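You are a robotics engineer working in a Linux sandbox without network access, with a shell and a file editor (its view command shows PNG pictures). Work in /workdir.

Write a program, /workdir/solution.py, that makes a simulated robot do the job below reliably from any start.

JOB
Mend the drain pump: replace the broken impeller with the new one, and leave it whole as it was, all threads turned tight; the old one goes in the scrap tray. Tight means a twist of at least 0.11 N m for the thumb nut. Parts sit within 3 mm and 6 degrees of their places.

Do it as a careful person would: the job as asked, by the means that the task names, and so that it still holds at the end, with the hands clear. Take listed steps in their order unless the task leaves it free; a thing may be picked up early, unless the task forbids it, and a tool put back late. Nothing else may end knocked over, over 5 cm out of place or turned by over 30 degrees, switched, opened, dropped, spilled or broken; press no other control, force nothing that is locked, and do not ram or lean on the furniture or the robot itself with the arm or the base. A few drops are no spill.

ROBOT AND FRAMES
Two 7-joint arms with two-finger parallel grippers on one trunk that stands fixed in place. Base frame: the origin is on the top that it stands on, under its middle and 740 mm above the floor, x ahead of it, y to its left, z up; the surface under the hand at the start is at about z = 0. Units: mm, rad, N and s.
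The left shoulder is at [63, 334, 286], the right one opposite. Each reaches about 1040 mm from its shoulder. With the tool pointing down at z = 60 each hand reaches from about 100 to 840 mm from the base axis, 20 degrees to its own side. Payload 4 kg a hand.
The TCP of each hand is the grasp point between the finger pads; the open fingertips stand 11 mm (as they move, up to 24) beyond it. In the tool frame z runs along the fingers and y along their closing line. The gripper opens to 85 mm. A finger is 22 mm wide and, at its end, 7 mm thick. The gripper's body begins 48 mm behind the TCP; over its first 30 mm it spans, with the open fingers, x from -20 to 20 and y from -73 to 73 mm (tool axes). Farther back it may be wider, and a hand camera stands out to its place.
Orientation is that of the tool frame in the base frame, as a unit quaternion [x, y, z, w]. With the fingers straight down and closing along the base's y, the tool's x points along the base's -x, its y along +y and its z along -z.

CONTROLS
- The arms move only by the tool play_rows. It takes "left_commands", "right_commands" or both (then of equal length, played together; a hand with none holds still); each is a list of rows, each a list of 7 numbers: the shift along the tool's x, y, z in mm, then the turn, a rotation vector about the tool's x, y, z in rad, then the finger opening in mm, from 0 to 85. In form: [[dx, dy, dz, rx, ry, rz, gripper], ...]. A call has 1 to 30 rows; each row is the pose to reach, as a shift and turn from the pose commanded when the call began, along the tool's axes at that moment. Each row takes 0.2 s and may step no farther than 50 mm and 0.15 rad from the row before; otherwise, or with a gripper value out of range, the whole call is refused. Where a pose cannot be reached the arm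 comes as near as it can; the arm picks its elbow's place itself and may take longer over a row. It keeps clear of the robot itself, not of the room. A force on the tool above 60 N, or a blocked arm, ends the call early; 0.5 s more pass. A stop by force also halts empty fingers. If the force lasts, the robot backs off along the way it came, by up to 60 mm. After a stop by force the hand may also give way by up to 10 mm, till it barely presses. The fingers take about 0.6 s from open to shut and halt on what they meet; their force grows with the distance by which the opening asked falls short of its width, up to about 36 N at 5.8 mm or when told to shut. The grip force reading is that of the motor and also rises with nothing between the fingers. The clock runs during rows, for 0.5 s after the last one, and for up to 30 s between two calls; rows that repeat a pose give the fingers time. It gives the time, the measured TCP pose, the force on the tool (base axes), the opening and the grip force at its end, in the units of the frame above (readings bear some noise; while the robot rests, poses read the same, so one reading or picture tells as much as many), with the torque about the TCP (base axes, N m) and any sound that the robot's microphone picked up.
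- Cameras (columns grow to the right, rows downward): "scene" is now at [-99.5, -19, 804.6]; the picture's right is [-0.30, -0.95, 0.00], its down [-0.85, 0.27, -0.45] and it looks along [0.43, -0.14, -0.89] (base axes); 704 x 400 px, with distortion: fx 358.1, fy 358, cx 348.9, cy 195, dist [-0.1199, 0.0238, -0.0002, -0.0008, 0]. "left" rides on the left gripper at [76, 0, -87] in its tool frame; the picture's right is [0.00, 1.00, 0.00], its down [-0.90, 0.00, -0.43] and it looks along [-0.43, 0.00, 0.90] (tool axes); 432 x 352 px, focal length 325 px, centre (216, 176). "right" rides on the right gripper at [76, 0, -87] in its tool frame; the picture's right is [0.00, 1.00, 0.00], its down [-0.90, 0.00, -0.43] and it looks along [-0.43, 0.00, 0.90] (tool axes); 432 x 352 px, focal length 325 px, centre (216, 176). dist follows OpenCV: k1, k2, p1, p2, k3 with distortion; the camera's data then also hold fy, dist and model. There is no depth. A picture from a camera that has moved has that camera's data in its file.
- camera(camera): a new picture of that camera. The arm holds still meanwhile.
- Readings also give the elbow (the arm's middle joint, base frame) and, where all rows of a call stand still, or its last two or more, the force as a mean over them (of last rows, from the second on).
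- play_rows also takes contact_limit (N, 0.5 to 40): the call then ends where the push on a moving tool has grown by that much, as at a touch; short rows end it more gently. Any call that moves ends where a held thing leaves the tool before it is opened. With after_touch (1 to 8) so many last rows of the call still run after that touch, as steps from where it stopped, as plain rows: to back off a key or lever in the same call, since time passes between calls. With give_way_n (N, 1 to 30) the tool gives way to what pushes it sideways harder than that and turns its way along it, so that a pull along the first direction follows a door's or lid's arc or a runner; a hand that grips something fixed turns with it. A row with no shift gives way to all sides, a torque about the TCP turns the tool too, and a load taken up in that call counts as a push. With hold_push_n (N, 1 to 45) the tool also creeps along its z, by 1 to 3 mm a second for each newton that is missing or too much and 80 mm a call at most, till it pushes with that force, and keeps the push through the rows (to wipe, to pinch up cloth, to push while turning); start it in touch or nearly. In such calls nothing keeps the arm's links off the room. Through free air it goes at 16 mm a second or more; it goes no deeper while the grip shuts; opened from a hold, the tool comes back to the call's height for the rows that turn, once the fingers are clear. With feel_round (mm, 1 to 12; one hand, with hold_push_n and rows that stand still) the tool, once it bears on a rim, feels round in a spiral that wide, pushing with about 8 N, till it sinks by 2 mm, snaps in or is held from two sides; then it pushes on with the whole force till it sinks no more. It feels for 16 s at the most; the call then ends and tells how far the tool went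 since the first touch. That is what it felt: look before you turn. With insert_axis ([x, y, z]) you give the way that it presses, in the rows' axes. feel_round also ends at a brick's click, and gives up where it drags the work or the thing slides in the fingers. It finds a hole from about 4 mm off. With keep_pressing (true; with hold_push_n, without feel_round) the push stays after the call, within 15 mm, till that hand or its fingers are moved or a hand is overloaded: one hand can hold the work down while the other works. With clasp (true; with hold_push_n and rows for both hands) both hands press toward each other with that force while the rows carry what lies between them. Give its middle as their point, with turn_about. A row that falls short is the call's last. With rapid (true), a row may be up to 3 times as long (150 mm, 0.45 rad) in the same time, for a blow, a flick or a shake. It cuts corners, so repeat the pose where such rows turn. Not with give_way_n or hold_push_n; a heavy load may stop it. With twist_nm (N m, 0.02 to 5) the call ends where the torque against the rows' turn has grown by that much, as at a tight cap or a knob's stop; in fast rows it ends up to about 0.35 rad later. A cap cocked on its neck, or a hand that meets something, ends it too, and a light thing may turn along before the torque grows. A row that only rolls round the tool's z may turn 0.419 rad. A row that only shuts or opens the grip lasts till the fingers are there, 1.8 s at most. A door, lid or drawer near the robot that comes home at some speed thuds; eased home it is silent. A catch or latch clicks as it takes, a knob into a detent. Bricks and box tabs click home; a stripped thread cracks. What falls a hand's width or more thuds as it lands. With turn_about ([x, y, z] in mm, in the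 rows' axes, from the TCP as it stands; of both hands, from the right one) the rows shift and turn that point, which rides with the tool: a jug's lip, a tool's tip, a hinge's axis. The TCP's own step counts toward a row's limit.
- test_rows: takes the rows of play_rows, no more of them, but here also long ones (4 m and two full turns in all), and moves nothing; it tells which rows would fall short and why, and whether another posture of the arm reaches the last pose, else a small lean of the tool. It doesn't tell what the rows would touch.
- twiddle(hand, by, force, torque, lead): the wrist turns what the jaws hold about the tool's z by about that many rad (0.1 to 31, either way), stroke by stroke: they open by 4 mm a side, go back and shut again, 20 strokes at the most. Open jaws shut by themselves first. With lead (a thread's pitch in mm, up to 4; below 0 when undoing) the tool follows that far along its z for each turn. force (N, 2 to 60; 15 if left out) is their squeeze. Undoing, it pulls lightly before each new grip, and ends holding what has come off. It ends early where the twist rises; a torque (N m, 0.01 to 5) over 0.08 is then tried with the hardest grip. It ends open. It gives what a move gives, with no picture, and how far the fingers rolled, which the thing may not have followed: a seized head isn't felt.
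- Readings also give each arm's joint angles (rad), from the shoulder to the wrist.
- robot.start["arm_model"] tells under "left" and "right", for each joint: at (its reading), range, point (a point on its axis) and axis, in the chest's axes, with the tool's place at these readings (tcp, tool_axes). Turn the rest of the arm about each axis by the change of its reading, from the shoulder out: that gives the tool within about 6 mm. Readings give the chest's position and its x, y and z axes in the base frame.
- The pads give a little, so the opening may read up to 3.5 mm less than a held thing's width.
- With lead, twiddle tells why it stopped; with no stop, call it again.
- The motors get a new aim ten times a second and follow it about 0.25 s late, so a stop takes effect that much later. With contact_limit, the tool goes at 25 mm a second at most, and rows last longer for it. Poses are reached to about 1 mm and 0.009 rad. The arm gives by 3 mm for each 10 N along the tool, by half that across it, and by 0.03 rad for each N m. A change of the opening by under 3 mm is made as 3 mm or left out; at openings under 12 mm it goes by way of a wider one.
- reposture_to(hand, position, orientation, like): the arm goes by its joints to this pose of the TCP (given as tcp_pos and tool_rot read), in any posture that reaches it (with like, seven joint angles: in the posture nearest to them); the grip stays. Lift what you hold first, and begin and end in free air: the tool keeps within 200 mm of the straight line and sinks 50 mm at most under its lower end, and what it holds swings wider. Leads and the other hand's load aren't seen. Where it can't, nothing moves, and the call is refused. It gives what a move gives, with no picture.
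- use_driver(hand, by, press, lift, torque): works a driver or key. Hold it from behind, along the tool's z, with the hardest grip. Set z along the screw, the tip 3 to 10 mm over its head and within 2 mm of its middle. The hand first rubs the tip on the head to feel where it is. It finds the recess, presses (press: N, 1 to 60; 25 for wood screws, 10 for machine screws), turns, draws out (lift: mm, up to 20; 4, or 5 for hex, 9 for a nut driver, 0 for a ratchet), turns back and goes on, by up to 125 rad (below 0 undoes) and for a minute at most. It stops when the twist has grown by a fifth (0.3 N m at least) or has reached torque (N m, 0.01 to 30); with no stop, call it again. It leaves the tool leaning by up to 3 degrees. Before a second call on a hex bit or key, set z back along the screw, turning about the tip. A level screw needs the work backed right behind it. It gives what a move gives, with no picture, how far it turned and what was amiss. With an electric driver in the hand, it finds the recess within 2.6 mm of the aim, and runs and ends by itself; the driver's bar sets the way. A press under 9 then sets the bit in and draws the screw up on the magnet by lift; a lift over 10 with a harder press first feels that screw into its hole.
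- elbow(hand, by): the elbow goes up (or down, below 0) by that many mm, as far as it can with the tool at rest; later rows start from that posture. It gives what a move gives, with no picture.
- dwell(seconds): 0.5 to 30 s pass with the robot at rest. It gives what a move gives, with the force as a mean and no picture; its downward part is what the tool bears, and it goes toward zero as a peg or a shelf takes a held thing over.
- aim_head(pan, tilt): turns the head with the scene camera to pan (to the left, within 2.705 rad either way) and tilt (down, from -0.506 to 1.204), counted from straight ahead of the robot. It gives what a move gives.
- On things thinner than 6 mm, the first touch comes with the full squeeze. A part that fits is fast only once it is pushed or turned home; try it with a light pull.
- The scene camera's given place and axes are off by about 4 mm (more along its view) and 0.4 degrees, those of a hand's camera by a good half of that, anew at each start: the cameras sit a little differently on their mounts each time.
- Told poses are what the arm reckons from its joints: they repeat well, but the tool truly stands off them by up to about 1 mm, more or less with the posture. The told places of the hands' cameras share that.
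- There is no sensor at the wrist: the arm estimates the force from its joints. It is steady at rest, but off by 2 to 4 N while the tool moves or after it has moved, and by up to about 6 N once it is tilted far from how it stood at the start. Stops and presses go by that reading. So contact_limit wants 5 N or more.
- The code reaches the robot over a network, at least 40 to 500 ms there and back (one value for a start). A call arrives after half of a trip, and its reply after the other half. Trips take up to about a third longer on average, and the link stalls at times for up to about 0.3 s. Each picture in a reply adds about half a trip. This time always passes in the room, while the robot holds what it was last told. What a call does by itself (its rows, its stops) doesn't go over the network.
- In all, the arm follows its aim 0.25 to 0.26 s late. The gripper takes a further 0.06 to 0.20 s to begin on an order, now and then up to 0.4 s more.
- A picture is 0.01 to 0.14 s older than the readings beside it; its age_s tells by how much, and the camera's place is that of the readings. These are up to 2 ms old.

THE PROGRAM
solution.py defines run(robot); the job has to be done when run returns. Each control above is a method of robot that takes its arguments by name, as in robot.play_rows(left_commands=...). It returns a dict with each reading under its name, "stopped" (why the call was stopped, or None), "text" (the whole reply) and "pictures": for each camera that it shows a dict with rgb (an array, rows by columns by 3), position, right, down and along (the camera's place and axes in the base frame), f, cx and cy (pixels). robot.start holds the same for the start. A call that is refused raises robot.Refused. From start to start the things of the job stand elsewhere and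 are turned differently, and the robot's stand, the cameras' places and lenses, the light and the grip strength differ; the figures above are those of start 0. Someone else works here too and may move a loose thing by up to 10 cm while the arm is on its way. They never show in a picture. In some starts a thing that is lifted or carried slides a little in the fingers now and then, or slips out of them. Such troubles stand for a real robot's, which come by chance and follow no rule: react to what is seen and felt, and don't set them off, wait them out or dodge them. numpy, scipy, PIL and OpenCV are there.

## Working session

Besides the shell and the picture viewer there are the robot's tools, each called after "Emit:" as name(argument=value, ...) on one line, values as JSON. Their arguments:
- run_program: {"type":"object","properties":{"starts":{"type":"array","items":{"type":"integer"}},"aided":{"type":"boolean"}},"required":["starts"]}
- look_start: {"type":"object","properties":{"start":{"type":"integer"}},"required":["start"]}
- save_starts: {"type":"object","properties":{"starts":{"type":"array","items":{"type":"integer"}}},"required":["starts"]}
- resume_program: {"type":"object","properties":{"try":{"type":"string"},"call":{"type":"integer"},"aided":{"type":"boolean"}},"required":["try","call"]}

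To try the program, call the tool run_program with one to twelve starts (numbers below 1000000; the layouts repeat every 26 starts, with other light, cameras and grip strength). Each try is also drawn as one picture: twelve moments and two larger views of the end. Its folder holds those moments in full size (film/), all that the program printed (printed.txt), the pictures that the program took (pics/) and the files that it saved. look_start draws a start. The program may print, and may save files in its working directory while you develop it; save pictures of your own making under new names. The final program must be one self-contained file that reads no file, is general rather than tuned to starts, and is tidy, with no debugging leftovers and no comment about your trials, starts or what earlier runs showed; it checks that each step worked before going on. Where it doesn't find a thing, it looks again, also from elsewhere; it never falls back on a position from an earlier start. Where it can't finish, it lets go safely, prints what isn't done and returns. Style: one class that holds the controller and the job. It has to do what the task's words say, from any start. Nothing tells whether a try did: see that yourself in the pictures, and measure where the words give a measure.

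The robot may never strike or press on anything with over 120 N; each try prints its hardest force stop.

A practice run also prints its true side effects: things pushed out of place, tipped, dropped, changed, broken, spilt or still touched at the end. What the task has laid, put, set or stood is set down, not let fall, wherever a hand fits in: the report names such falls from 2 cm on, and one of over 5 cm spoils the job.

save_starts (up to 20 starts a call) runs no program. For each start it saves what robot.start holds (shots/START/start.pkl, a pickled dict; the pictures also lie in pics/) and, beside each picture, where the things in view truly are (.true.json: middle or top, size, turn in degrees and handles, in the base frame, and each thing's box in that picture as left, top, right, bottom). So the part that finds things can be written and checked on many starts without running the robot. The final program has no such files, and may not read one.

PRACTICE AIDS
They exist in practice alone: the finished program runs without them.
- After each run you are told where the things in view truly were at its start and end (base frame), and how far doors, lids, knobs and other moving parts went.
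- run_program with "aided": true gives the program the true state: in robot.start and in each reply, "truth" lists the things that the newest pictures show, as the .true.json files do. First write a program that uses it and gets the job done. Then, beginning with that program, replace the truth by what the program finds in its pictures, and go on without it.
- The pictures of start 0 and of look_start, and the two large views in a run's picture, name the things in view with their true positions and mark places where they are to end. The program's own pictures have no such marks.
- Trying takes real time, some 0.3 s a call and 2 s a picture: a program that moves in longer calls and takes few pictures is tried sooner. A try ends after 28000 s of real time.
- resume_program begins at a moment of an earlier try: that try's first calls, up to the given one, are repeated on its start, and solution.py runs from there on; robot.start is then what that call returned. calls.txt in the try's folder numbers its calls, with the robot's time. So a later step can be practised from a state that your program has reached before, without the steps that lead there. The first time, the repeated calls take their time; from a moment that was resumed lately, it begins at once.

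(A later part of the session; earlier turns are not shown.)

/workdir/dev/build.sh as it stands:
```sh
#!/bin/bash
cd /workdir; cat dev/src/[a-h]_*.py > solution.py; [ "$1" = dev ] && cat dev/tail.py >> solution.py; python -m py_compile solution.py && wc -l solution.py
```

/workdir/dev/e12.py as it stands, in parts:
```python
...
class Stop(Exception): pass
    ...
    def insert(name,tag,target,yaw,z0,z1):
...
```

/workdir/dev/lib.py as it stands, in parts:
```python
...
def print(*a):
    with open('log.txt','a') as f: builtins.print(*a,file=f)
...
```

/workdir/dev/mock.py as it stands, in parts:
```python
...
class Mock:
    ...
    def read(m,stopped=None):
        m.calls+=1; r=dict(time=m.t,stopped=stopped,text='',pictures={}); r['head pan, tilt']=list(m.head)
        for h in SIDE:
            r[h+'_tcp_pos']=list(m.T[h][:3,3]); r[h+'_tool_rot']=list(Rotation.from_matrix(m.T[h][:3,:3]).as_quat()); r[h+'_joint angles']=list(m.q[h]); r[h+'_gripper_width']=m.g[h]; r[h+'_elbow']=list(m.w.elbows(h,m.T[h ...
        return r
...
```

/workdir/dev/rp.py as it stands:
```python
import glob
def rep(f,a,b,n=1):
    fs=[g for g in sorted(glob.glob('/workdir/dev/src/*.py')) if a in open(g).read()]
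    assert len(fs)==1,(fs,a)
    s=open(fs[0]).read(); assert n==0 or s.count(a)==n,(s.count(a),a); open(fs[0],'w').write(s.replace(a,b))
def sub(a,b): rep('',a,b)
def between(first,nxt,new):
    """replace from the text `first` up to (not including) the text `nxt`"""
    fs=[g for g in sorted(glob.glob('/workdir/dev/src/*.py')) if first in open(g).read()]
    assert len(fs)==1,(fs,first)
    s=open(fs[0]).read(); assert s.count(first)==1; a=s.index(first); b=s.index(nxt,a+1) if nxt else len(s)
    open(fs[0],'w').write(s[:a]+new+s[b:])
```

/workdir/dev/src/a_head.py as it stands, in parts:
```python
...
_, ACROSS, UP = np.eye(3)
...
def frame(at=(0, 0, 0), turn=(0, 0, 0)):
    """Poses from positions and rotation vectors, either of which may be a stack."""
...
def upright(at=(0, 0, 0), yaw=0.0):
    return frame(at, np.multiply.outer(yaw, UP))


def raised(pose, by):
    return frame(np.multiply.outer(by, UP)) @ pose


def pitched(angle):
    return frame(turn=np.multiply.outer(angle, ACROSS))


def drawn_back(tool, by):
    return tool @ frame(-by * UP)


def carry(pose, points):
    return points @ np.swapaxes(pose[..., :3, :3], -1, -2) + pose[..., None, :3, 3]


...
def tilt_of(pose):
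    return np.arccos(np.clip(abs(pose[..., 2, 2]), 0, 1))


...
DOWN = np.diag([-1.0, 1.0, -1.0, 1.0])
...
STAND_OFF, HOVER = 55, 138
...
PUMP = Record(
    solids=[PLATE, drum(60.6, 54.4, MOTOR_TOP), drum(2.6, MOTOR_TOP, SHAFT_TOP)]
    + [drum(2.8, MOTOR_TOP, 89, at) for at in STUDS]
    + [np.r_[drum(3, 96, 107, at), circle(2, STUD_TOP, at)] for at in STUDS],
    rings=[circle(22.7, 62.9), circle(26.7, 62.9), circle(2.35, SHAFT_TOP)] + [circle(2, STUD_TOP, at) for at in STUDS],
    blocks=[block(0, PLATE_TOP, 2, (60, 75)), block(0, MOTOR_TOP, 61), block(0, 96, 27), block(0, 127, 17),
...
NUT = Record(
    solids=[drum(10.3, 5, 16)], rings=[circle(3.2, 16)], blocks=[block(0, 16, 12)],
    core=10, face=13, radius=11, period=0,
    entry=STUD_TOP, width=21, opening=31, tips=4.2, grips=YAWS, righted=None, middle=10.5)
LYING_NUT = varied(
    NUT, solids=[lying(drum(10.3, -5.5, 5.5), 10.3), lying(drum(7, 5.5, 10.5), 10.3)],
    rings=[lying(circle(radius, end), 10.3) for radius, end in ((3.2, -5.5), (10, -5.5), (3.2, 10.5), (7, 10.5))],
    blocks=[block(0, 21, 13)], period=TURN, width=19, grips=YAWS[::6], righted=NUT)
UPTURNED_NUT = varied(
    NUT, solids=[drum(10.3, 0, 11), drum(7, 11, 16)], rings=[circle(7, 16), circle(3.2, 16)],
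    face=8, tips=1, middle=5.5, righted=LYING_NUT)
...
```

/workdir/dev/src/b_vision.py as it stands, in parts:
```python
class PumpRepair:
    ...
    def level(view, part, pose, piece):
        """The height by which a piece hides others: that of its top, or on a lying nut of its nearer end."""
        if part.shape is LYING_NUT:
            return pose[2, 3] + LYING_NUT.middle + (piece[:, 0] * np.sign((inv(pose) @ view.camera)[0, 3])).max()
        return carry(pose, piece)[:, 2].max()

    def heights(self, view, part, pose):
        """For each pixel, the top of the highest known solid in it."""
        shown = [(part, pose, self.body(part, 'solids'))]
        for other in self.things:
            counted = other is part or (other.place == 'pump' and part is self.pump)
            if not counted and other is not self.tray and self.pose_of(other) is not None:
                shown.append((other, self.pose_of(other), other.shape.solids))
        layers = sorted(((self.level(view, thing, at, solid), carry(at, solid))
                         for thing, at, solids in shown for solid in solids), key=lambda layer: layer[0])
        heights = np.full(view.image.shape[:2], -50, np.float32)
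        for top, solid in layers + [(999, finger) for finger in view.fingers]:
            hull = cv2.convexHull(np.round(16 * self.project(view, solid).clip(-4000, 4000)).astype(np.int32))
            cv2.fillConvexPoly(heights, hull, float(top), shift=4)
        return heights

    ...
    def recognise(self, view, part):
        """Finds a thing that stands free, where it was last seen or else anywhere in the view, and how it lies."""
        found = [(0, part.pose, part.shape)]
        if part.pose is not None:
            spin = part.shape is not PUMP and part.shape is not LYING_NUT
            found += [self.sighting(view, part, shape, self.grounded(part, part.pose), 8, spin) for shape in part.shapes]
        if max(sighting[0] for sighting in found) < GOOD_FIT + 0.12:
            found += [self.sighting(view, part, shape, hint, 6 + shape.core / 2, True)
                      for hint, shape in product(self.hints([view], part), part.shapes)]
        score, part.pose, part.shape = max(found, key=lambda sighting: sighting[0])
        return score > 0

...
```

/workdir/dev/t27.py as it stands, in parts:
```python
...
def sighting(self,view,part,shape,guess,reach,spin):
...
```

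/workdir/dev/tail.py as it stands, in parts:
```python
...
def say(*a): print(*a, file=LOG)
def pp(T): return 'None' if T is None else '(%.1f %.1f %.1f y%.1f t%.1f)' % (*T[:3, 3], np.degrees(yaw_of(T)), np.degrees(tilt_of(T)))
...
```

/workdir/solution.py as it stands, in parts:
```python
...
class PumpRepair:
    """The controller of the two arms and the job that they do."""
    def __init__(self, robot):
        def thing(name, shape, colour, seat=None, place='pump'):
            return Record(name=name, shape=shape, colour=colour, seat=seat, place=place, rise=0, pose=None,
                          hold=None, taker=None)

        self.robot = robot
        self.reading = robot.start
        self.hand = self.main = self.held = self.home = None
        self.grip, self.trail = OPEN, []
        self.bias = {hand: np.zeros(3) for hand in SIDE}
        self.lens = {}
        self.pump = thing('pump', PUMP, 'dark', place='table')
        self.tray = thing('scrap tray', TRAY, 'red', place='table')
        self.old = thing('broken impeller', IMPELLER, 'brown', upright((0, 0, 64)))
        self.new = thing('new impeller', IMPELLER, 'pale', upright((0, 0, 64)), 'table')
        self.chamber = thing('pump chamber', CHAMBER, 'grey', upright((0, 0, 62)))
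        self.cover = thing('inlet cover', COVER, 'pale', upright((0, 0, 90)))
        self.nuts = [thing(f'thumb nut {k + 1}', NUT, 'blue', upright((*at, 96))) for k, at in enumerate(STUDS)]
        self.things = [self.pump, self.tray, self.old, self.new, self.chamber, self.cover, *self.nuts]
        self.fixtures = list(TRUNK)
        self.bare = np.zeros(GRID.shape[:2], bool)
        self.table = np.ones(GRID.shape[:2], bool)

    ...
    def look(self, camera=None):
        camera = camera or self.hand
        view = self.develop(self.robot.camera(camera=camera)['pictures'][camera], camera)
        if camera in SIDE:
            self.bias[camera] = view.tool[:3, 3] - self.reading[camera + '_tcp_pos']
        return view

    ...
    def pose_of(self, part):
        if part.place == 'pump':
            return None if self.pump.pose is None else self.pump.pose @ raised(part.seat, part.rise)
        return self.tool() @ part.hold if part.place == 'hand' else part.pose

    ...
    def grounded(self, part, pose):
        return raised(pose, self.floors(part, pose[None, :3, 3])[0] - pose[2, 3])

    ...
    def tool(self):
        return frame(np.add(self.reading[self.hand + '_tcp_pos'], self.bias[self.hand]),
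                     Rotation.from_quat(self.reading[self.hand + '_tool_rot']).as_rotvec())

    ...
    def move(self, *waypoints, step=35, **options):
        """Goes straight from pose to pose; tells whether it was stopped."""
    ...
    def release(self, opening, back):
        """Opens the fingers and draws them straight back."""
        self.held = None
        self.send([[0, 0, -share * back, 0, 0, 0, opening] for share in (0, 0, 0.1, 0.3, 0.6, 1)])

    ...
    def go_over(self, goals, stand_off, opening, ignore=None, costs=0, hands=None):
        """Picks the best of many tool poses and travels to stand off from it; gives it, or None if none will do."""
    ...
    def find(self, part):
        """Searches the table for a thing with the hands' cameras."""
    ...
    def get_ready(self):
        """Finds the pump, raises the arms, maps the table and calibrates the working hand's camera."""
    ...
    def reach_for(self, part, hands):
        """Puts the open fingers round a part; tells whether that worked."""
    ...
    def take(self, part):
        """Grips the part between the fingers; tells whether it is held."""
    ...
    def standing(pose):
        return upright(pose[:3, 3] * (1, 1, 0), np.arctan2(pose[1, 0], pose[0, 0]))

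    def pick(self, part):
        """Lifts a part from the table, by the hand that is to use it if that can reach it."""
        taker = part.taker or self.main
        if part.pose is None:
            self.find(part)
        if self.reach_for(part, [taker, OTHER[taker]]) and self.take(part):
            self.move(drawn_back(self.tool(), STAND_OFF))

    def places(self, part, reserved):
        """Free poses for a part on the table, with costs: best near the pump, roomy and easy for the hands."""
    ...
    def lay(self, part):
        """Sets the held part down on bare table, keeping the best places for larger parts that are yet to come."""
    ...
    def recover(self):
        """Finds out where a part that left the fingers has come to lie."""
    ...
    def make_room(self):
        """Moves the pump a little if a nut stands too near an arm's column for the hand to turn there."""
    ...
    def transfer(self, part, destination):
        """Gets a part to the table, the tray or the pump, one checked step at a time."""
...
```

```bash
cd /workdir/dev; python - <<'E'
from rp import *
sub('''        layers = sorted(((self.level(view, thing, at, solid), carry(at, solid))
                         for thing, at, solids in shown for solid in solids), key=lambda layer: layer[0])
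''','''        layers = [(self.level(view, thing, at, solid), carry(at, solid)) for thing, at, solids in shown
                  for solid in solids if carry(inv(view.camera) @ at, solid)[:, 2].min() > 0]
        layers.sort(key=lambda layer: layer[0])
''')
sub('''            spin = part.shape is not PUMP and part.shape is not LYING_NUT
            found += [self.sighting(view, part, shape, self.grounded(part, part.pose), 8, spin) for shape in part.shapes]
''','''            last, spin = self.grounded(part, part.pose), part.shape is not PUMP and part.shape is not LYING_NUT
            found += [self.sighting(view, part, shape, last, 8, spin) for shape in part.shapes]
''')
E
cat > x5.py <<'E'


def experiment(job):
    import os
    rng = np.random.default_rng(int.from_bytes(os.urandom(4), 'big'))
    NM = {id(NUT): 'U', id(LYING_NUT): 'L', id(UPTURNED_NUT): 'D'}
    job.get_ready(); job.make_room(); nut = job.nuts[0]; spy = job.robot
    job.transfer(nut, 'table'); res = []
    def truth():
        return [(np.round(o.get('centre') or o['top']).tolist(), o.get('tilt')) for o in spy.truth or [] if o['name'] == 'thumb nut' and (o.get('centre') or o['top'])[2] < 60]
    rec = job.recognise
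    def recognise(view, part):
        r = rec(view, part)
        if part is nut: say('     SHAPE', NM[id(nut.shape)], truth())
        return r
    job.recognise = recognise
    def tip(first, second):
        keep = PumpRepair.grasps
        job.grasps = lambda shape, on_pump: keep(shape, on_pump)[abs(np.arcsin(keep(shape, on_pump)[:, 2, 0].clip(-1, 1)) + np.radians(first)) < 0.05]
        for _ in range(5):
            if not job.held and job.reach_for(nut, [job.main]) and job.take(nut): job.move(drawn_back(job.tool(), STAND_OFF))
        del job.grasps
        if not job.held: raise RuntimeError('not taken for tipping')
        poses, costs = job.places(nut, [])
        goals = raised(poses, 26) @ pitched(np.radians(second)) @ DOWN @ frame(-15 * UP)
        goal = job.go_over(goals, 40, 31, costs=costs)
        if goal is None: raise RuntimeError('no place for tipping')
        job.move(goal, contact_limit=8); nut.place, nut.pose = 'table', job.standing(job.pose_of(nut)); say('TIP', pp(nut.hold), pp(job.tool()))
        job.release(45, STAND_OFF); job.find(nut)
    for k, plan in enumerate(([(29, -48)], [(-29, 48)], [(29, -48), (29, -48)])):
        t0 = spy.t
        try:
            for first, second in plan: tip(first, second)
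            s0, ok = (NM[id(nut.shape)], truth()), 'FAIL'; say('RIGHT', k, s0); t0 = spy.t
            for steps in range(14):
                try:
                    if nut.place == 'table': job.pick(nut)
                    elif nut.shape is NUT and tilt_of(nut.hold) < 0.06 and job.hand == job.main: ok = 'ok'; job.lay(nut); job.look(); break
                    else: job.lay(nut)
                except InterruptedError: job.recover()
            res.append((s0, ok, steps, round(spy.t - t0), truth())); say('RESULT', res[-1])
            if ok != 'ok': break
        except InterruptedError: job.recover()
        except RuntimeError as e:
            res.append(str(e)); break
    print(res)
E
./build.sh dev && cat x5.py >> ../solution.py && python -m py_compile ../solution.py; python - <<'E'
import sys; sys.path.insert(0,'/workdir'); 
exec(open('/workdir/dev/src/a_head.py').read().split('class PumpRepair')[0])
T=pitched(np.radians(29))@DOWN; print(np.degrees(np.arcsin(T[2,0])))
T=upright(yaw=1.)@pitched(np.radians(29))@DOWN; print(np.degrees(np.arcsin(T[2,0])), np.degrees(np.arcsin(inv(T)[0,2])))
E
```

```text
1416 solution.py
29.000000000000004
29.000000000000004 29.000000000000004
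```

```bash
cd /workdir/dev; sed -i 's/clip(-1, 1)) + np.radians(first))/clip(-1, 1)) - np.radians(first))/' x5.py; ./build.sh dev && cat x5.py >> ../solution.py && python -m py_compile ../solution.py; (OMP_NUM_THREADS=1 V=1 timeout 400 python mock2.py 4 > m4.txt 2>&1 &)
```

```text
1416 solution.py
```

Emit:
run_program(starts=[0,7], aided=true)

```text
start 0: the program ran to its end; ended at 525 s after 260 calls; force stops 0; side effects: none; picture: runs/033_start0/film.png
truly, at the start (base frame, mm): new impeller middle [271.0, -99.0, 11.0], turned -113.0 degrees; pump chamber middle [160.0, -200.0, 76.0], turned -90.0 degrees; inlet cover middle [175.0, -200.0, 108.0], turned -90.0 degrees; thumb nut middle [210.0, -200.0, 104.0], turned -90.0 degrees; thumb nut middle [139.0, -155.0, 104.0], turned -90.0 degrees; thumb nut middle [139.0, -245.0, 104.0], turned -90.0 degrees; scrap tray top [183.0, 92.0, 4.0], turned -98.0 degrees; leaflet middle [461.0, -259.0, 133.0], turned -94.0 degrees
truly, at the end (base frame, mm): 
[(('D', [([261.0, -38.0, 8.0], 180)]), 'ok', 8, 99, [([301.0, -191.0, 8.0], 0)]), (('L', [([318.0, -162.0, 11.0], 90)]), 'ok', 5, 73, [([301.0, -190.0, 8.0], 0)]), 'not taken for tipping']

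start 7: the program ran to its end; ended at 512 s after 230 calls; force stops 0; side effects: none; picture: runs/033_start7/film.png
truly, at the start (base frame, mm): new impeller middle [22.0, 151.0, 11.0], turned -27.0 degrees; pump chamber middle [160.0, 0.0, 76.0], turned -90.0 degrees; inlet cover middle [174.0, 0.0, 108.0], turned -90.0 degrees; thumb nut middle [210.0, 0.0, 104.0], turned -90.0 degrees; thumb nut middle [139.0, 45.0, 104.0], turned -90.0 degrees; thumb nut middle [139.0, -45.0, 104.0], turned -90.0 degrees; scrap tray top [124.0, 174.0, 4.0], turned -84.0 degrees; leaflet middle [502.0, 67.0, 133.0], turned -90.0 degrees; pump motor middle [160.0, 0.0, 55.0], turned -90.0 degrees; scrap tray middle [124.0, 174.0, 13.0], turned -84.0 degrees
truly, at the end (base frame, mm): new impeller middle [22.0, 151.0, 11.0], turned -27.0 degrees; pump chamber middle [160.0, 0.0, 76.0], turned -90.0 degrees; inlet cover middle [175.0, 0.0, 108.0], turned -90.0 degrees; thumb nut middle [287.0, 23.0, 10.0], turned -163.0 degrees; thumb nut middle [139.0, 45.0, 104.0], turned -90.0 degrees; thumb nut middle [139.0, -45.0, 104.0], turned -90.0 degrees; scrap tray top [124.0, 174.0, 4.0], turned -84.0 degrees; pump motor middle [160.0, 0.0, 55.0], turned -90.0 degrees; leaflet middle [502.0, 67.0, 133.0], turned -90.0 degrees; scrap tray middle [124.0, 174.0, 13.0], turned -84.0 degrees
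[(('L', [([287.0, 22.0, 10.0], 90)]), 'ok', 4, 53, [([165.0, -130.0, 8.0], 0)]), (('U', [([208.0, -186.0, 10.0], 52)]), 'ok', 10, 113, [([165.0, -131.0, 8.0], 0)]), 'not taken for tipping']
```

```bash
cd /workdir; cp dev/solution_032.py solution.py; md5sum solution.py; ls runs/033_start0 runs/033_start7; cat dev/lg.sh; for s in 0 7; do echo "=== $s"; grep -E "TIP|RIGHT|RESULT|SHAPE|rec thumb|hold thumb|> (pick|lay|find|put|recover)|take =|reach_for =|lower =|STOP" runs/033_start$s/log.txt | sed -n '/TIP/,$p' | cut -c1-190 | head -130; done
```

```text
6d16d457e159e1969c543cb60c9e0187  solution.py
runs/033_start0:
calls.txt
film
film.png
log.txt
pics
printed.txt
solution.py

runs/033_start7:
calls.txt
film
film.png
log.txt
pics
printed.txt
solution.py
#!/bin/bash
# usage: lg.sh run_start [from_call to_call] ; env Q=1 hides calls
sed -E 's/q3,7 //; s/ +/ /g; s/the force on the tool changed by as much as was asked/FORCE/; s/stopped in row ([0-9]+) \((left|right) hand\): /r\1 /; s/; the.*//; s/ -?0.0 (y[-0-9.]+) t0.0\)/ \1)/g; s/ t0\.[0-9]\)/)/g; s/ real [0-9]+//; s/ play [lr] / /; s/\[ /[/; s/ Mz[-0-9.]+//; s/ -?[0-9]\.[0-9] -?[0-9]\.[0-9] *$//; s/thumb //g; s/ True / /' runs/$1/log.txt | awk -v a=${2:-0} -v b=${3:-9999} '{ if (match($0,/^ #[0-9]+/)) n=substr($0,3,RLENGTH-2)+0; if (n>=a && n<=b) print }' | grep -v -E "camera (left|right|scene)|go_over = \(|reach_for = *$|take = *$|looks_bare = *$" | if [ -n "$Q" ]; then grep -v -E "^ #[0-9]+ t[0-9]+ (n|repo)[^S]*$"; else cat; fi | cut -c1-${W:-190}
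=== 0
TIP (-5.2 0.0 29.1 y41.3 t29.1) (274.6 -27.3 35.3 y14.8 t47.8)
> find thumb nut 1  t288 real 943
     rec thumb nut 1 True (260.8 -37.7 -0.0 y0.2 t0.0) true (261.0 -38.0 0.0 y19.0 t0.0) 0.03 0.20 0.03 0.62 0.46 0.66
     SHAPE D [([261.0, -38.0, 8.0], 180)]
RIGHT 0 ('D', [([261.0, -38.0, 8.0], 180)])
> pick thumb nut 1  t292 real 950
     rec thumb nut 1 True (260.4 -38.4 -0.0 y0.0 t0.0) true (261.0 -38.0 0.0 y19.0 t0.0) 0.50 0.56 0.65
     SHAPE D [([261.0, -38.0, 8.0], 180)]
     reach_for = True 
     take = True 
> lay thumb nut 1  t305 real 976
     hold thumb nut 1 (-3.6 -0.1 31.8 y-0.2 t50.1) at (329.3 -151.3 47.2 y60.6 t21.3) true (329.0 -153.0 43.0 y-129.0 t0.0) 0.68 0.68 0.56 0.63 0.51 0.24 0.68 0.56 0.58 0.54 0.26 0.66 0.54 0
      #136 t320 play l n14 cl5 (329.2 -150.5 59.1 y60.0 t28.7) F [ 0.7 -0.7 -0.2] Mz-0.07 w21.2 q3,7 -0.1 1.9 E291,134,578 STOP stopped in row 7 (left hand): the force on the tool changed by
     lower = -3.50 
 > put thumb nut 1 table  t323 real 1023
> pick thumb nut 1  t325 real 1027
     rec thumb nut 1 True (310.3 -173.2 -0.0 y59.6 t0.0) true (312.0 -171.0 -4.0 y-121.0 t0.0) 0.46 0.55 0.40
     SHAPE L [([312.0, -171.0, 11.0], 90)]
     reach_for = True 
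     take = True 
> lay thumb nut 1  t332 real 1043
     hold thumb nut 1 (0.1 -0.1 29.2 y-0.2 t0.3) at (226.4 -25.4 55.3 y104.6 t0.3) true (226.0 -24.0 51.0 y-76.0 t0.0) 0.47 0.52 0.37 0.51 0.32 0.26 0.52 0.37 0.51 0.32 0.25 0.51 0.48 0.29 0
      #149 t344 play l n15 cl5 (225.4 -26.0 29.0 y104.8 t0.3) F [-0.1 -0.1  0.5] Mz-0.02 w20.8 q3,7 0.4 0.7 E107,69,614 STOP stopped in row 15 (left hand): the force on the tool changed by a
     lower = -0.50 
 > put thumb nut 1 table  t344 real 1084
> pick thumb nut 1  t346 real 1088
     rec thumb nut 1 True (224.4 -25.9 -0.0 y105.6 t0.0) true (224.0 -24.0 -4.0 y-76.0 t0.0) 0.46 0.59 0.33
     SHAPE L [([224.0, -24.0, 11.0], 90)]
     reach_for = True 
     take = True 
> lay thumb nut 1  t354 real 1105
     hold thumb nut 1 (-0.3 -0.1 28.4 y0.1 t27.7) at (304.4 -142.1 50.4 y119.6 t1.0) true (303.0 -140.0 43.0 y-14.0 t0.0) 0.41 0.47 0.50 0.41 0.53 0.42 0.47 0.49 0.47 0.51 0.48 0.48 0.49 0.4
      #160 t366 play l n15 cl5 (310.7 -151.9 28.9 y120.1 t29.1) F [0.6 1.7 0.9] Mz-0.14 w20.8 q3,7 -0.2 0.7 E228,95,592 STOP stopped in row 15 (left hand): the force on the tool changed by a
      #161 t367 play l n3 cl7 (310.7 -152.1 28.9 y120.0 t29.0) F [0.5 1.3 0.7] Mz0.05 w20.8 q3,7 -0.2 0.7 E227,94,592 STOP stopped in row 3 (left hand): the force on the tool changed by as m
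     lower = 3.90 
 > put thumb nut 1 table  t367 real 1146
> pick thumb nut 1  t369 real 1150
     rec thumb nut 1 True (313.1 -155.9 -0.0 y119.6 t0.0) true (313.0 -156.0 0.0 y-14.0 t0.0) 0.57 0.34 0.30
     SHAPE U [([313.0, -156.0, 8.0], 0)]
     reach_for = False 
> pick thumb nut 1  t372 real 1157
     rec thumb nut 1 True (313.3 -155.9 -0.0 y119.9 t0.0) true (313.0 -156.0 0.0 y-14.0 t0.0) 0.58 0.38 0.31
     SHAPE U [([313.0, -156.0, 8.0], 0)]
     reach_for = True 
     take = True 
> lay thumb nut 1  t378 real 1171
     hold thumb nut 1 (0.4 -0.0 27.9 y0.0 t0.0) at (300.0 -189.5 53.8 y120.0 t0.4) true (300.0 -190.0 53.0 y-14.0 t0.0) 0.58 0.60 0.49 0.51 0.44 0.50 0.60 0.49 0.50 0.44 0.50 0.58 0.48 0.49 
      #175 t388 play l n15 cl5 (300.8 -189.9 27.7 y120.1 t0.4) F [0.9 0.0 3.6] Mz0.04 w20.4 q3,7 0.5 0.3 E122,-11,523 STOP stopped in row 15 (left hand): the force on the tool changed by as 
     lower = -0.05 
 > put thumb nut 1 table  t388 real 1203
RESULT (('D', [([261.0, -38.0, 8.0], 180)]), 'ok', 8, 99, [([301.0, -191.0, 8.0], 0)])
     rec thumb nut 1 True (299.7 -191.1 -0.0 y119.9 t0.0) true (301.0 -191.0 0.0 y-14.0 t0.0) 0.56 0.45 0.44
     SHAPE U [([301.0, -191.0, 8.0], 0)]
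     reach_for = True 
     take = True 
TIP (6.6 0.0 29.0 y123.6 t29.2) (309.4 -150.3 35.6 y119.9 t47.7)
> find thumb nut 1  t415 real 1268
     rec thumb nut 1 True (315.4 -159.6 -0.0 y-55.3 t0.0) true (318.0 -162.0 -2.0 y-60.0 t0.0) 0.41 0.31 0.29 0.41 0.53 0.36
     SHAPE L [([318.0, -162.0, 11.0], 90)]
RIGHT 1 ('L', [([318.0, -162.0, 11.0], 90)])
> pick thumb nut 1  t418 real 1276
     rec thumb nut 1 True (315.6 -159.6 -0.0 y-58.6 t0.0) true (318.0 -162.0 -2.0 y-60.0 t0.0) 0.45 0.63 0.38
     SHAPE L [([318.0, -162.0, 11.0], 90)]
     reach_for = True 
     take = True 
> lay thumb nut 1  t426 real 1293
     hold thumb nut 1 (-0.6 0.0 29.3 y179.2 t0.4) at (211.3 -25.4 55.8 y-134.1 t0.2) true (209.0 -28.0 53.0 y-136.0 t0.0) 0.53 0.60 0.59 0.43 0.39 0.38 0.60 0.60 0.32 0.40 0.38 0.61 0.61 0.5
      #203 t440 play l n15 cl5 (208.7 -25.5 29.0 y45.3 t0.4) F [0.4 1.4 2.5] Mz0.08 w20.4 q3,7 -0.1 1.0 E182,107,620 STOP stopped in row 15 (left hand): the force on the tool changed by as m
     lower = -0.40 
 > put thumb nut 1 table  t440 real 1337
> pick thumb nut 1  t442 real 1341
     rec thumb nut 1 True (208.6 -27.2 0.0 y-132.6 t0.0) true (208.0 -28.0 -3.0 y-135.0 t0.0) 0.43 0.59 0.36
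     SHAPE L [([208.0, -28.0, 11.0], 90)]
     reach_for = True 
     take = True 
> lay thumb nut 1  t454 real 1366
     hold thumb nut 1 (-6.2 -0.0 26.2 y0.2 t50.1) at (302.0 -137.0 48.0 y119.9 t21.3) true (304.0 -140.0 45.0 y52.0 t0.0) 0.46 0.48 0.50 0.42 0.49 0.48 0.49 0.52 0.45 0.51 0.49 0.49 0.47 0.4
     lower = -3.11 
 > put thumb nut 1 table  t469 real 1413
> pick thumb nut 1  t471 real 1417
     rec thumb nut 1 True (314.2 -159.1 0.0 y119.3 t0.0) true (314.0 -159.0 0.0 y52.0 t0.0) 0.58 0.39 0.34
     SHAPE U [([314.0, -159.0, 8.0], 0)]
     reach_for = True 
     take = True 
> lay thumb nut 1  t479 real 1434
     hold thumb nut 1 (-0.8 -0.1 28.3 y-0.1 t0.4) at (299.8 -189.9 55.3 y119.9 t0.1) true (300.0 -190.0 55.0 y53.0 t0.0) 0.56 0.60 0.49 0.48 0.46 0.49 0.59 0.50 0.49 0.43 0.47 0.58 0.48 0.48
      #227 t489 play l n15 cl5 (301.6 -191.3 28.4 y119.9 t0.4) F [0.2 0.1 1.1] Mz0.18 w21.2 q3,7 0.1 0.0 E188,21,542 STOP stopped in row 15 (left hand): the force on the tool changed by as m
     lower = 0.51 
 > put thumb nut 1 table  t489 real 1464
RESULT (('L', [([318.0, -162.0, 11.0], 90)]), 'ok', 5, 73, [([301.0, -190.0, 8.0], 0)])
     rec thumb nut 1 True (300.9 -190.3 -0.0 y119.4 t0.0) true (301.0 -190.0 0.0 y53.0 t0.0) 0.63 0.39 0.35
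     SHAPE U [([301.0, -190.0, 8.0], 0)]
     reach_for = True 
     take = True 
TIP (-6.3 0.0 28.5 y-56.5 t29.0) (274.6 -28.1 36.4 y15.0 t47.7)
> find thumb nut 1  t510 real 1510
     rec thumb nut 1 True (263.0 -24.5 -0.0 y-0.0 t0.0)  0.03 0.13 0.05 0.55 0.40 0.63
     SHAPE D []
 > find thumb nut 1  t515 real 1522
     rec thumb nut 1 True (263.0 -24.8 -0.0 y-0.2 t0.0)  0.57 0.43 0.58
     SHAPE D []
     reach_for = False 
 > find thumb nut 1  t517 real 1525
     rec thumb nut 1 True (262.9 -24.7 0.0 y-0.3 t0.0)  0.59 0.43 0.63
     SHAPE D []
     reach_for = False 
 > find thumb nut 1  t519 real 1530
     rec thumb nut 1 True (263.0 -24.7 0.0 y-0.4 t0.0)  0.59 0.44 0.63
     SHAPE D []
     reach_for = False 
 > find thumb nut 1  t521 real 1535
     rec thumb nut 1 True (263.1 -24.7 0.0 y-0.5 t0.0)  0.58 0.43 0.62
     SHAPE D []
     reach_for = False 
 > find thumb nut 1  t523 real 1539
     rec thumb nut 1 True (263.1 -24.7 0.0 y-0.6 t0.0)  0.58 0.44 0.64
     SHAPE D []
     reach_for = False 
=== 7
TIP (-5.4 0.0 28.5 y26.9 t28.6) (300.0 9.5 35.7 y90.2 t48.1)
> find thumb nut 1  t259 real 756
     rec thumb nut 1 True (287.2 20.3 -0.0 y93.5 t0.0) true (287.0 22.0 -3.0 y-85.0 t0.0) 0.29 0.41 0.27 0.32 0.49 0.39 0.00 0.00 0.05 -0.05 -0.12 -0.03
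     SHAPE L [([287.0, 22.0, 10.0], 90)]
RIGHT 0 ('L', [([287.0, 22.0, 10.0], 90)])
> pick thumb nut 1  t264 real 766
     rec thumb nut 1 True (287.6 21.2 -0.0 y94.6 t0.0) true (287.0 22.0 -3.0 y-85.0 t0.0) 0.41 0.57 0.37
     SHAPE L [([287.0, 22.0, 10.0], 90)]
     reach_for = True 
     take = True 
> lay thumb nut 1  t276 real 788
     hold thumb nut 1 (-2.7 -0.2 29.5 y-0.1 t28.7) at (235.9 -184.8 46.9 y105.1 t0.4) true (235.0 -183.0 43.0 y-89.0 t0.0) 0.42 0.42 0.47 0.44 0.46 0.41 0.46 0.47 0.44 0.54 0.42 0.45 0.46 0.
      #103 t290 play l n15 cl5 (237.5 -197.2 28.4 y105.1 t29.3) F [-0.8  1.9  1.9] Mz-0.02 w20.4 q3,7 -0.1 0.5 E193,69,589 STOP stopped in row 15 (left hand): the force on the tool changed b
     lower = 1.41 
 > put thumb nut 1 table  t290 real 832
> pick thumb nut 1  t292 real 836
     rec thumb nut 1 True (238.3 -201.6 -0.0 y105.3 t0.0) true (238.0 -202.0 0.0 y-91.0 t0.0) 0.56 0.34 0.28
     SHAPE U [([238.0, -202.0, 8.0], 0)]
     reach_for = False 
> pick thumb nut 1  t295 real 841
     rec thumb nut 1 True (238.4 -201.2 0.0 y104.9 t0.0) true (238.0 -202.0 0.0 y-91.0 t0.0) 0.57 0.34 0.31
     SHAPE U [([238.0, -202.0, 8.0], 0)]
     reach_for = True 
     take = True 
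> lay thumb nut 1  t303 real 854
     hold thumb nut 1 (-0.0 -0.1 28.4 y0.4 t0.4) at (165.3 -130.1 54.4 y104.6 t0.5) true (165.0 -130.0 54.0 y-91.0 t0.0) 0.50 0.50 0.39 0.37 0.37 0.41 0.51 0.39 0.40 0.22 0.39 0.50 0.39 0.41
      #117 t314 play l n15 cl5 (165.0 -130.5 29.0 y105.0 t0.2) F [-0.1 -0.6  2.8] Mz0.19 w20.4 q3,7 0.1 0.1 E113,47,593 STOP stopped in row 15 (left hand): the force on the tool changed by a
     lower = 0.15 
 > put thumb nut 1 table  t314 real 886
RESULT (('L', [([287.0, 22.0, 10.0], 90)]), 'ok', 4, 53, [([165.0, -130.0, 8.0], 0)])
     rec thumb nut 1 True (165.5 -130.3 -0.0 y104.4 t0.0) true (165.0 -130.0 0.0 y-91.0 t0.0) 0.56 0.45 0.43
     SHAPE U [([165.0, -130.0, 8.0], 0)]
     reach_for = True 
     take = True 
TIP (5.3 0.0 29.1 y0.2 t28.8) (209.9 -163.4 34.9 y90.2 t48.0)
> find thumb nut 1  t345 real 964
     rec thumb nut 1 True (209.0 -184.8 0.0 y0.1 t0.0) true (208.0 -186.0 -6.0 y-100.0 t0.0) 0.40 0.40 0.31 0.42 0.40 0.32 -0.11 0.00 0.06 -0.09 -0.10 -0.10 0.00 0.00 0.00
     SHAPE U [([208.0, -186.0, 10.0], 52)]
RIGHT 1 ('U', [([208.0, -186.0, 10.0], 52)])
> pick thumb nut 1  t356 real 982
     rec thumb nut 1 True (209.4 -187.1 0.0 y4.0 t0.0) true (208.0 -186.0 -6.0 y-100.0 t0.0) 0.39 0.41 0.33 0.39 0.38 0.33
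     SHAPE L [([208.0, -186.0, 10.0], 52)]
     reach_for = False 
> pick thumb nut 1  t361 real 992
     rec thumb nut 1 True (209.3 -187.2 0.0 y-1.7 t0.0) true (208.0 -186.0 -6.0 y-100.0 t0.0) 0.36 0.40 0.33 0.38 0.40 0.34
     SHAPE L [([208.0, -186.0, 10.0], 52)]
     reach_for = True 
     take = True 
> lay thumb nut 1  t371 real 1011
     hold thumb nut 1 (-0.6 0.1 28.5 y88.0 t0.4) at (210.2 -159.8 55.3 y16.9 t0.2) true (210.0 -159.0 52.0 y-86.0 t0.0) 0.26 0.37 0.35 0.35 0.35 0.36 0.33 0.35 0.33 0.31 0.38 0.32 0.32 0.33 
      #155 t383 play l n15 cl5 (209.9 -160.1 27.5 y104.8 t0.6) F [-0.5 -1.8  2.1] Mz0.14 w20.8 q3,7 -0.4 -0.3 E229,62,562 STOP stopped in row 15 (left hand): the force on the tool changed by
     lower = -1.68 
 > put thumb nut 1 table  t383 real 1046
> pick thumb nut 1  t385 real 1050
     rec thumb nut 1 True (209.8 -147.7 -0.0 y-80.4 t0.0) true (210.0 -151.0 -1.0 y-80.0 t0.0) 0.47 0.19 0.31 0.49 0.63 0.31
     SHAPE L [([210.0, -151.0, 11.0], 90)]
     reach_for = False 
> pick thumb nut 1  t386 real 1054
     rec thumb nut 1 True (209.8 -147.7 -0.0 y-81.4 t0.0) true (210.0 -151.0 -1.0 y-80.0 t0.0) 0.49 0.62 0.35
     SHAPE L [([210.0, -151.0, 11.0], 90)]
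     reach_for = True 
     take = True 
> lay thumb nut 1  t396 real 1072
     hold thumb nut 1 (-0.1 -0.1 28.8 y179.0 t0.0) at (210.3 -145.7 54.6 y-133.8 t0.0) true (208.0 -148.0 54.0 y-134.0 t0.0) 0.58 0.62 0.62 0.54 0.45 0.37 0.62 0.62 0.55 0.45 0.35 0.61 0.61 
      #170 t408 play l n15 cl5 (209.9 -144.0 28.8 y44.8 t0.6) F [-0.7 -1.0  2.4] Mz0.13 w21.2 q3,7 -0.6 0.5 E270,78,549 STOP stopped in row 15 (left hand): the force on the tool changed by a
     lower = -0.10 
 > put thumb nut 1 table  t408 real 1105
> pick thumb nut 1  t411 real 1110
     rec thumb nut 1 True (205.3 -140.6 -0.0 y-133.8 t0.0) true (204.0 -142.0 -4.0 y-135.0 t0.0) 0.44 0.58 0.33
     SHAPE L [([204.0, -142.0, 11.0], 90)]
     reach_for = True 
     take = True 
> lay thumb nut 1  t424 real 1137
     hold thumb nut 1 (-0.5 -0.0 27.9 y0.0 t28.4) at (219.3 -205.1 50.1 y-179.9 t0.5) true (216.0 -205.0 44.0 y145.0 t0.0) 0.36 0.36 0.44 0.35 0.50 0.36 0.39 0.42 0.37 0.47 0.42 0.44 0.42 0.
      #182 t439 play l n15 cl5 (229.3 -205.2 28.5 y-179.9 t28.8) F [1.1 1.2 0.3] Mz0.08 w21.2 q3,7 0.3 -1.8 E12,-6,534 STOP stopped in row 15 (left hand): the force on the tool changed by as
      #183 t440 play l n2 cl7 (229.0 -205.5 28.5 y-179.9 t28.8) F [0.1 0.9 1.5] Mz0.07 w21.2 q3,7 0.3 -1.8 E12,-6,534 STOP stopped in row 2 (left hand): the force on the tool changed by as m
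     lower = 3.84 
 > put thumb nut 1 table  t440 real 1184
> pick thumb nut 1  t443 real 1188
     rec thumb nut 1 True (234.8 -204.3 0.0 y-179.6 t0.0) true (234.0 -205.0 0.0 y140.0 t0.0) 0.49 0.37 0.30
     SHAPE U [([234.0, -205.0, 8.0], 0)]
     reach_for = False 
> pick thumb nut 1  t445 real 1194
     rec thumb nut 1 True (234.6 -204.4 0.0 y179.9 t0.0) true (234.0 -205.0 0.0 y140.0 t0.0) 0.50 0.36 0.31
     SHAPE U [([234.0, -205.0, 8.0], 0)]
     reach_for = True 
     take = True 
> lay thumb nut 1  t454 real 1211
     hold thumb nut 1 (-0.1 -0.1 27.8 y-15.1 t0.7) at (164.4 -130.9 54.8 y135.2 t0.7) true (164.0 -131.0 54.0 y95.0 t0.0) 0.54 0.55 0.45 0.43 0.36 0.42 0.53 0.42 0.41 0.33 0.39 0.51 0.38 0.4
      #197 t466 play l n15 cl5 (164.5 -131.1 28.9 y120.3 t0.6) F [ 0.8 -0.8  2.3] Mz0.09 w21.2 q3,7 -0.2 -0.6 E171,59,588 STOP stopped in row 15 (left hand): the force on the tool changed by
     lower = 0.33 
 > put thumb nut 1 table  t466 real 1244
RESULT (('U', [([208.0, -186.0, 10.0], 52)]), 'ok', 10, 113, [([165.0, -131.0, 8.0], 0)])
     rec thumb nut 1 True (164.8 -130.7 -0.0 y135.4 t0.0) true (165.0 -131.0 0.0 y95.0 t0.0) 0.61 0.39 0.33
     SHAPE U [([165.0, -131.0, 8.0], 0)]
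     reach_for = True 
     take = True 
TIP (-5.9 0.0 29.1 y-123.2 t28.8) (299.8 9.1 35.0 y90.3 t47.9)
> find thumb nut 1  t496 real 1319
     rec thumb nut 1 True (288.7 21.6 -0.0 y107.0 t0.0) true (287.0 23.0 -5.0 y-73.0 t0.0) 0.33 0.38 0.27 0.33 0.52 0.35 0.01 0.05 0.04
     SHAPE L [([287.0, 23.0, 10.0], 90)]
 > find thumb nut 1  t501 real 1328
     rec thumb nut 1 True (288.5 21.6 -0.0 y106.8 t0.0) true (287.0 23.0 -5.0 y-73.0 t0.0) 0.36 0.49 0.37
     SHAPE L [([287.0, 23.0, 10.0], 90)]
     reach_for = False 
 > find thumb nut 1  t503 real 1333
     rec thumb nut 1 True (288.6 21.3 -0.0 y107.2 t0.0) true (287.0 23.0 -5.0 y-73.0 t0.0) 0.35 0.49 0.38
     SHAPE L [([287.0, 23.0, 10.0], 90)]
     reach_for = False 
 > find thumb nut 1  t505 real 1336
     rec thumb nut 1 True (288.6 21.3 -0.0 y106.4 t0.0) true (287.0 23.0 -5.0 y-73.0 t0.0) 0.35 0.48 0.36 0.33 0.48 0.37
     SHAPE L [([287.0, 23.0, 10.0], 90)]
     reach_for = False 
 > find thumb nut 1  t507 real 1340
     rec thumb nut 1 True (288.7 21.6 -0.0 y106.4 t0.0) true (287.0 23.0 -5.0 y-73.0 t0.0) 0.35 0.50 0.37
     SHAPE L [([287.0, 23.0, 10.0], 90)]
     reach_for = False 
 > find thumb nut 1  t509 real 1345
     rec thumb nut 1 True (288.7 21.3 -0.0 y106.7 t0.0) true (287.0 23.0 -5.0 y-73.0 t0.0) 0.34 0.48 0.36
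     SHAPE L [([287.0, 23.0, 10.0], 90)]
     reach_for = False 
```

```bash
cd /workdir/dev; cut -c1-200 m4.txt | head -120
```

```text
    go_over right (222 365 193 y-90 lean15)
    recognise right (np.True_, 'L', '(189 404 0 y-175 lean-0)', 'true', [('L', '(189 404 0 y-176 lean0)')])
    find right 
    go_over right (190 399 27 y-85 lean15)
    recognise right (np.True_, 'L', '(189 404 0 y-176 lean0)', 'true', [('L', '(189 404 0 y-176 lean0)')])
    reach_for right True
    take right True
    go_over right (134 106 27 y-105 lean15)
    lay right 
    go_over right (135 110 28 y-15 lean0)
    recognise right (np.True_, 'L', '(135 109 0 y165 lean0)', 'true', [('L', '(134 109 0 y165 lean0)')])
    reach_for right True
    take right True
    go_over right (-135 -145 28 y-165 lean0)
    lay right 
    go_over right (-146 -148 27 y15 lean-40)
    recognise right (np.True_, 'L', '(-135 -145 0 y15 lean-0)', 'true', [('L', '(-135 -145 0 y15 lean0)')])
    reach_for right True
    take right True
    go_over right (-355 -45 26 y-45 lean29)
    lay right 
    go_over right (-360 -39 28 y-45 lean0)
    recognise right (np.True_, 'U', '(-362 -37 0 y-45 lean-0)', 'true', [('U', '(-362 -37 0 y-45 lean0)')])
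    reach_for right True
    take right True
    go_over right (135 110 28 y-120 lean0)
    lay right 
4 L [189. 404.] ok steps 7 sim 101 room 27 ['->L [134. 109.] 90', '->L [-135. -145.] 90', '->U [-362. -37.] 21', '->U [135. 110.] 0']
    go_over right (250 398 193 y-120 lean15)
    recognise right (np.True_, 'L', '(288 440 0 y135 lean0)', 'true', [('L', '(288 440 0 y136 lean0)')])
    find right 
    go_over right (296 432 27 y135 lean-40)
    recognise right (np.True_, 'L', '(288 440 0 y135 lean-0)', 'true', [('L', '(288 440 0 y136 lean0)')])
    reach_for right True
    take right True
    go_over right (2 208 27 y-75 lean29)
    lay right 
    go_over right (1 213 28 y-60 lean0)
    recognise right (np.True_, 'U', '(-0 217 0 y-75 lean-0)', 'true', [('U', '(-0 217 0 y-73 lean0)')])
    reach_for right True
    take right True
    go_over right (240 350 29 y-90 lean0)
    lay right 
4 L [288. 440.] ok steps 3 sim 61 room 27 ['->U [ -0. 217.] 21', '->U [240. 350.] 0']
    go_over right (59 212 175 y-60 lean29)
    recognise right (np.True_, 'D', '(-21 290 0 y-0 lean0)', 'true', [('D', '(-21 290 0 y-35 lean0)')])
    find right 
    go_over left (-31 284 27 y30 lean-40)
    recognise left (np.True_, 'D', '(-21 292 0 y-0 lean-0)', 'true', [('D', '(-21 290 0 y-35 lean0)')])
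    reach_for left True
    take left True
    go_over left (-124 -142 28 y15 lean29)
    lay left 
    go_over left (-127 -142 28 y15 lean29)
    recognise left (np.True_, 'L', '(-138 -144 0 y15 lean0)', 'true', [('L', '(-139 -146 0 y15 lean0)')])
    reach_for left True
    take left True
    go_over left (-126 -143 28 y15 lean29)
    lay left 
    go_over left (-127 -142 28 y15 lean29)
    recognise left (np.True_, 'L', '(-135 -144 0 y15 lean0)', 'true', [('L', '(-135 -145 0 y15 lean0)')])
    reach_for left True
    take left True
    go_over left (-126 -145 28 y0 lean29)
    lay left 
    go_over left (-126 -144 28 y-180 lean-29)
    recognise left (np.True_, 'L', '(-136 -147 0 y0 lean0)', 'true', [('L', '(-135 -145 0 y0 lean0)')])
    reach_for left True
    take left True
    go_over left (309 -151 28 y45 lean-29)
    lay left 
4 D [-21. 290.] FAIL the left arm cannot make way steps 8 sim 208 room 27 ['->L [-139. -146.] 111', '->L [-135. -145.] 90', '->L [-135. -145.] 90', '->L [ 314. -146.] 90']
```

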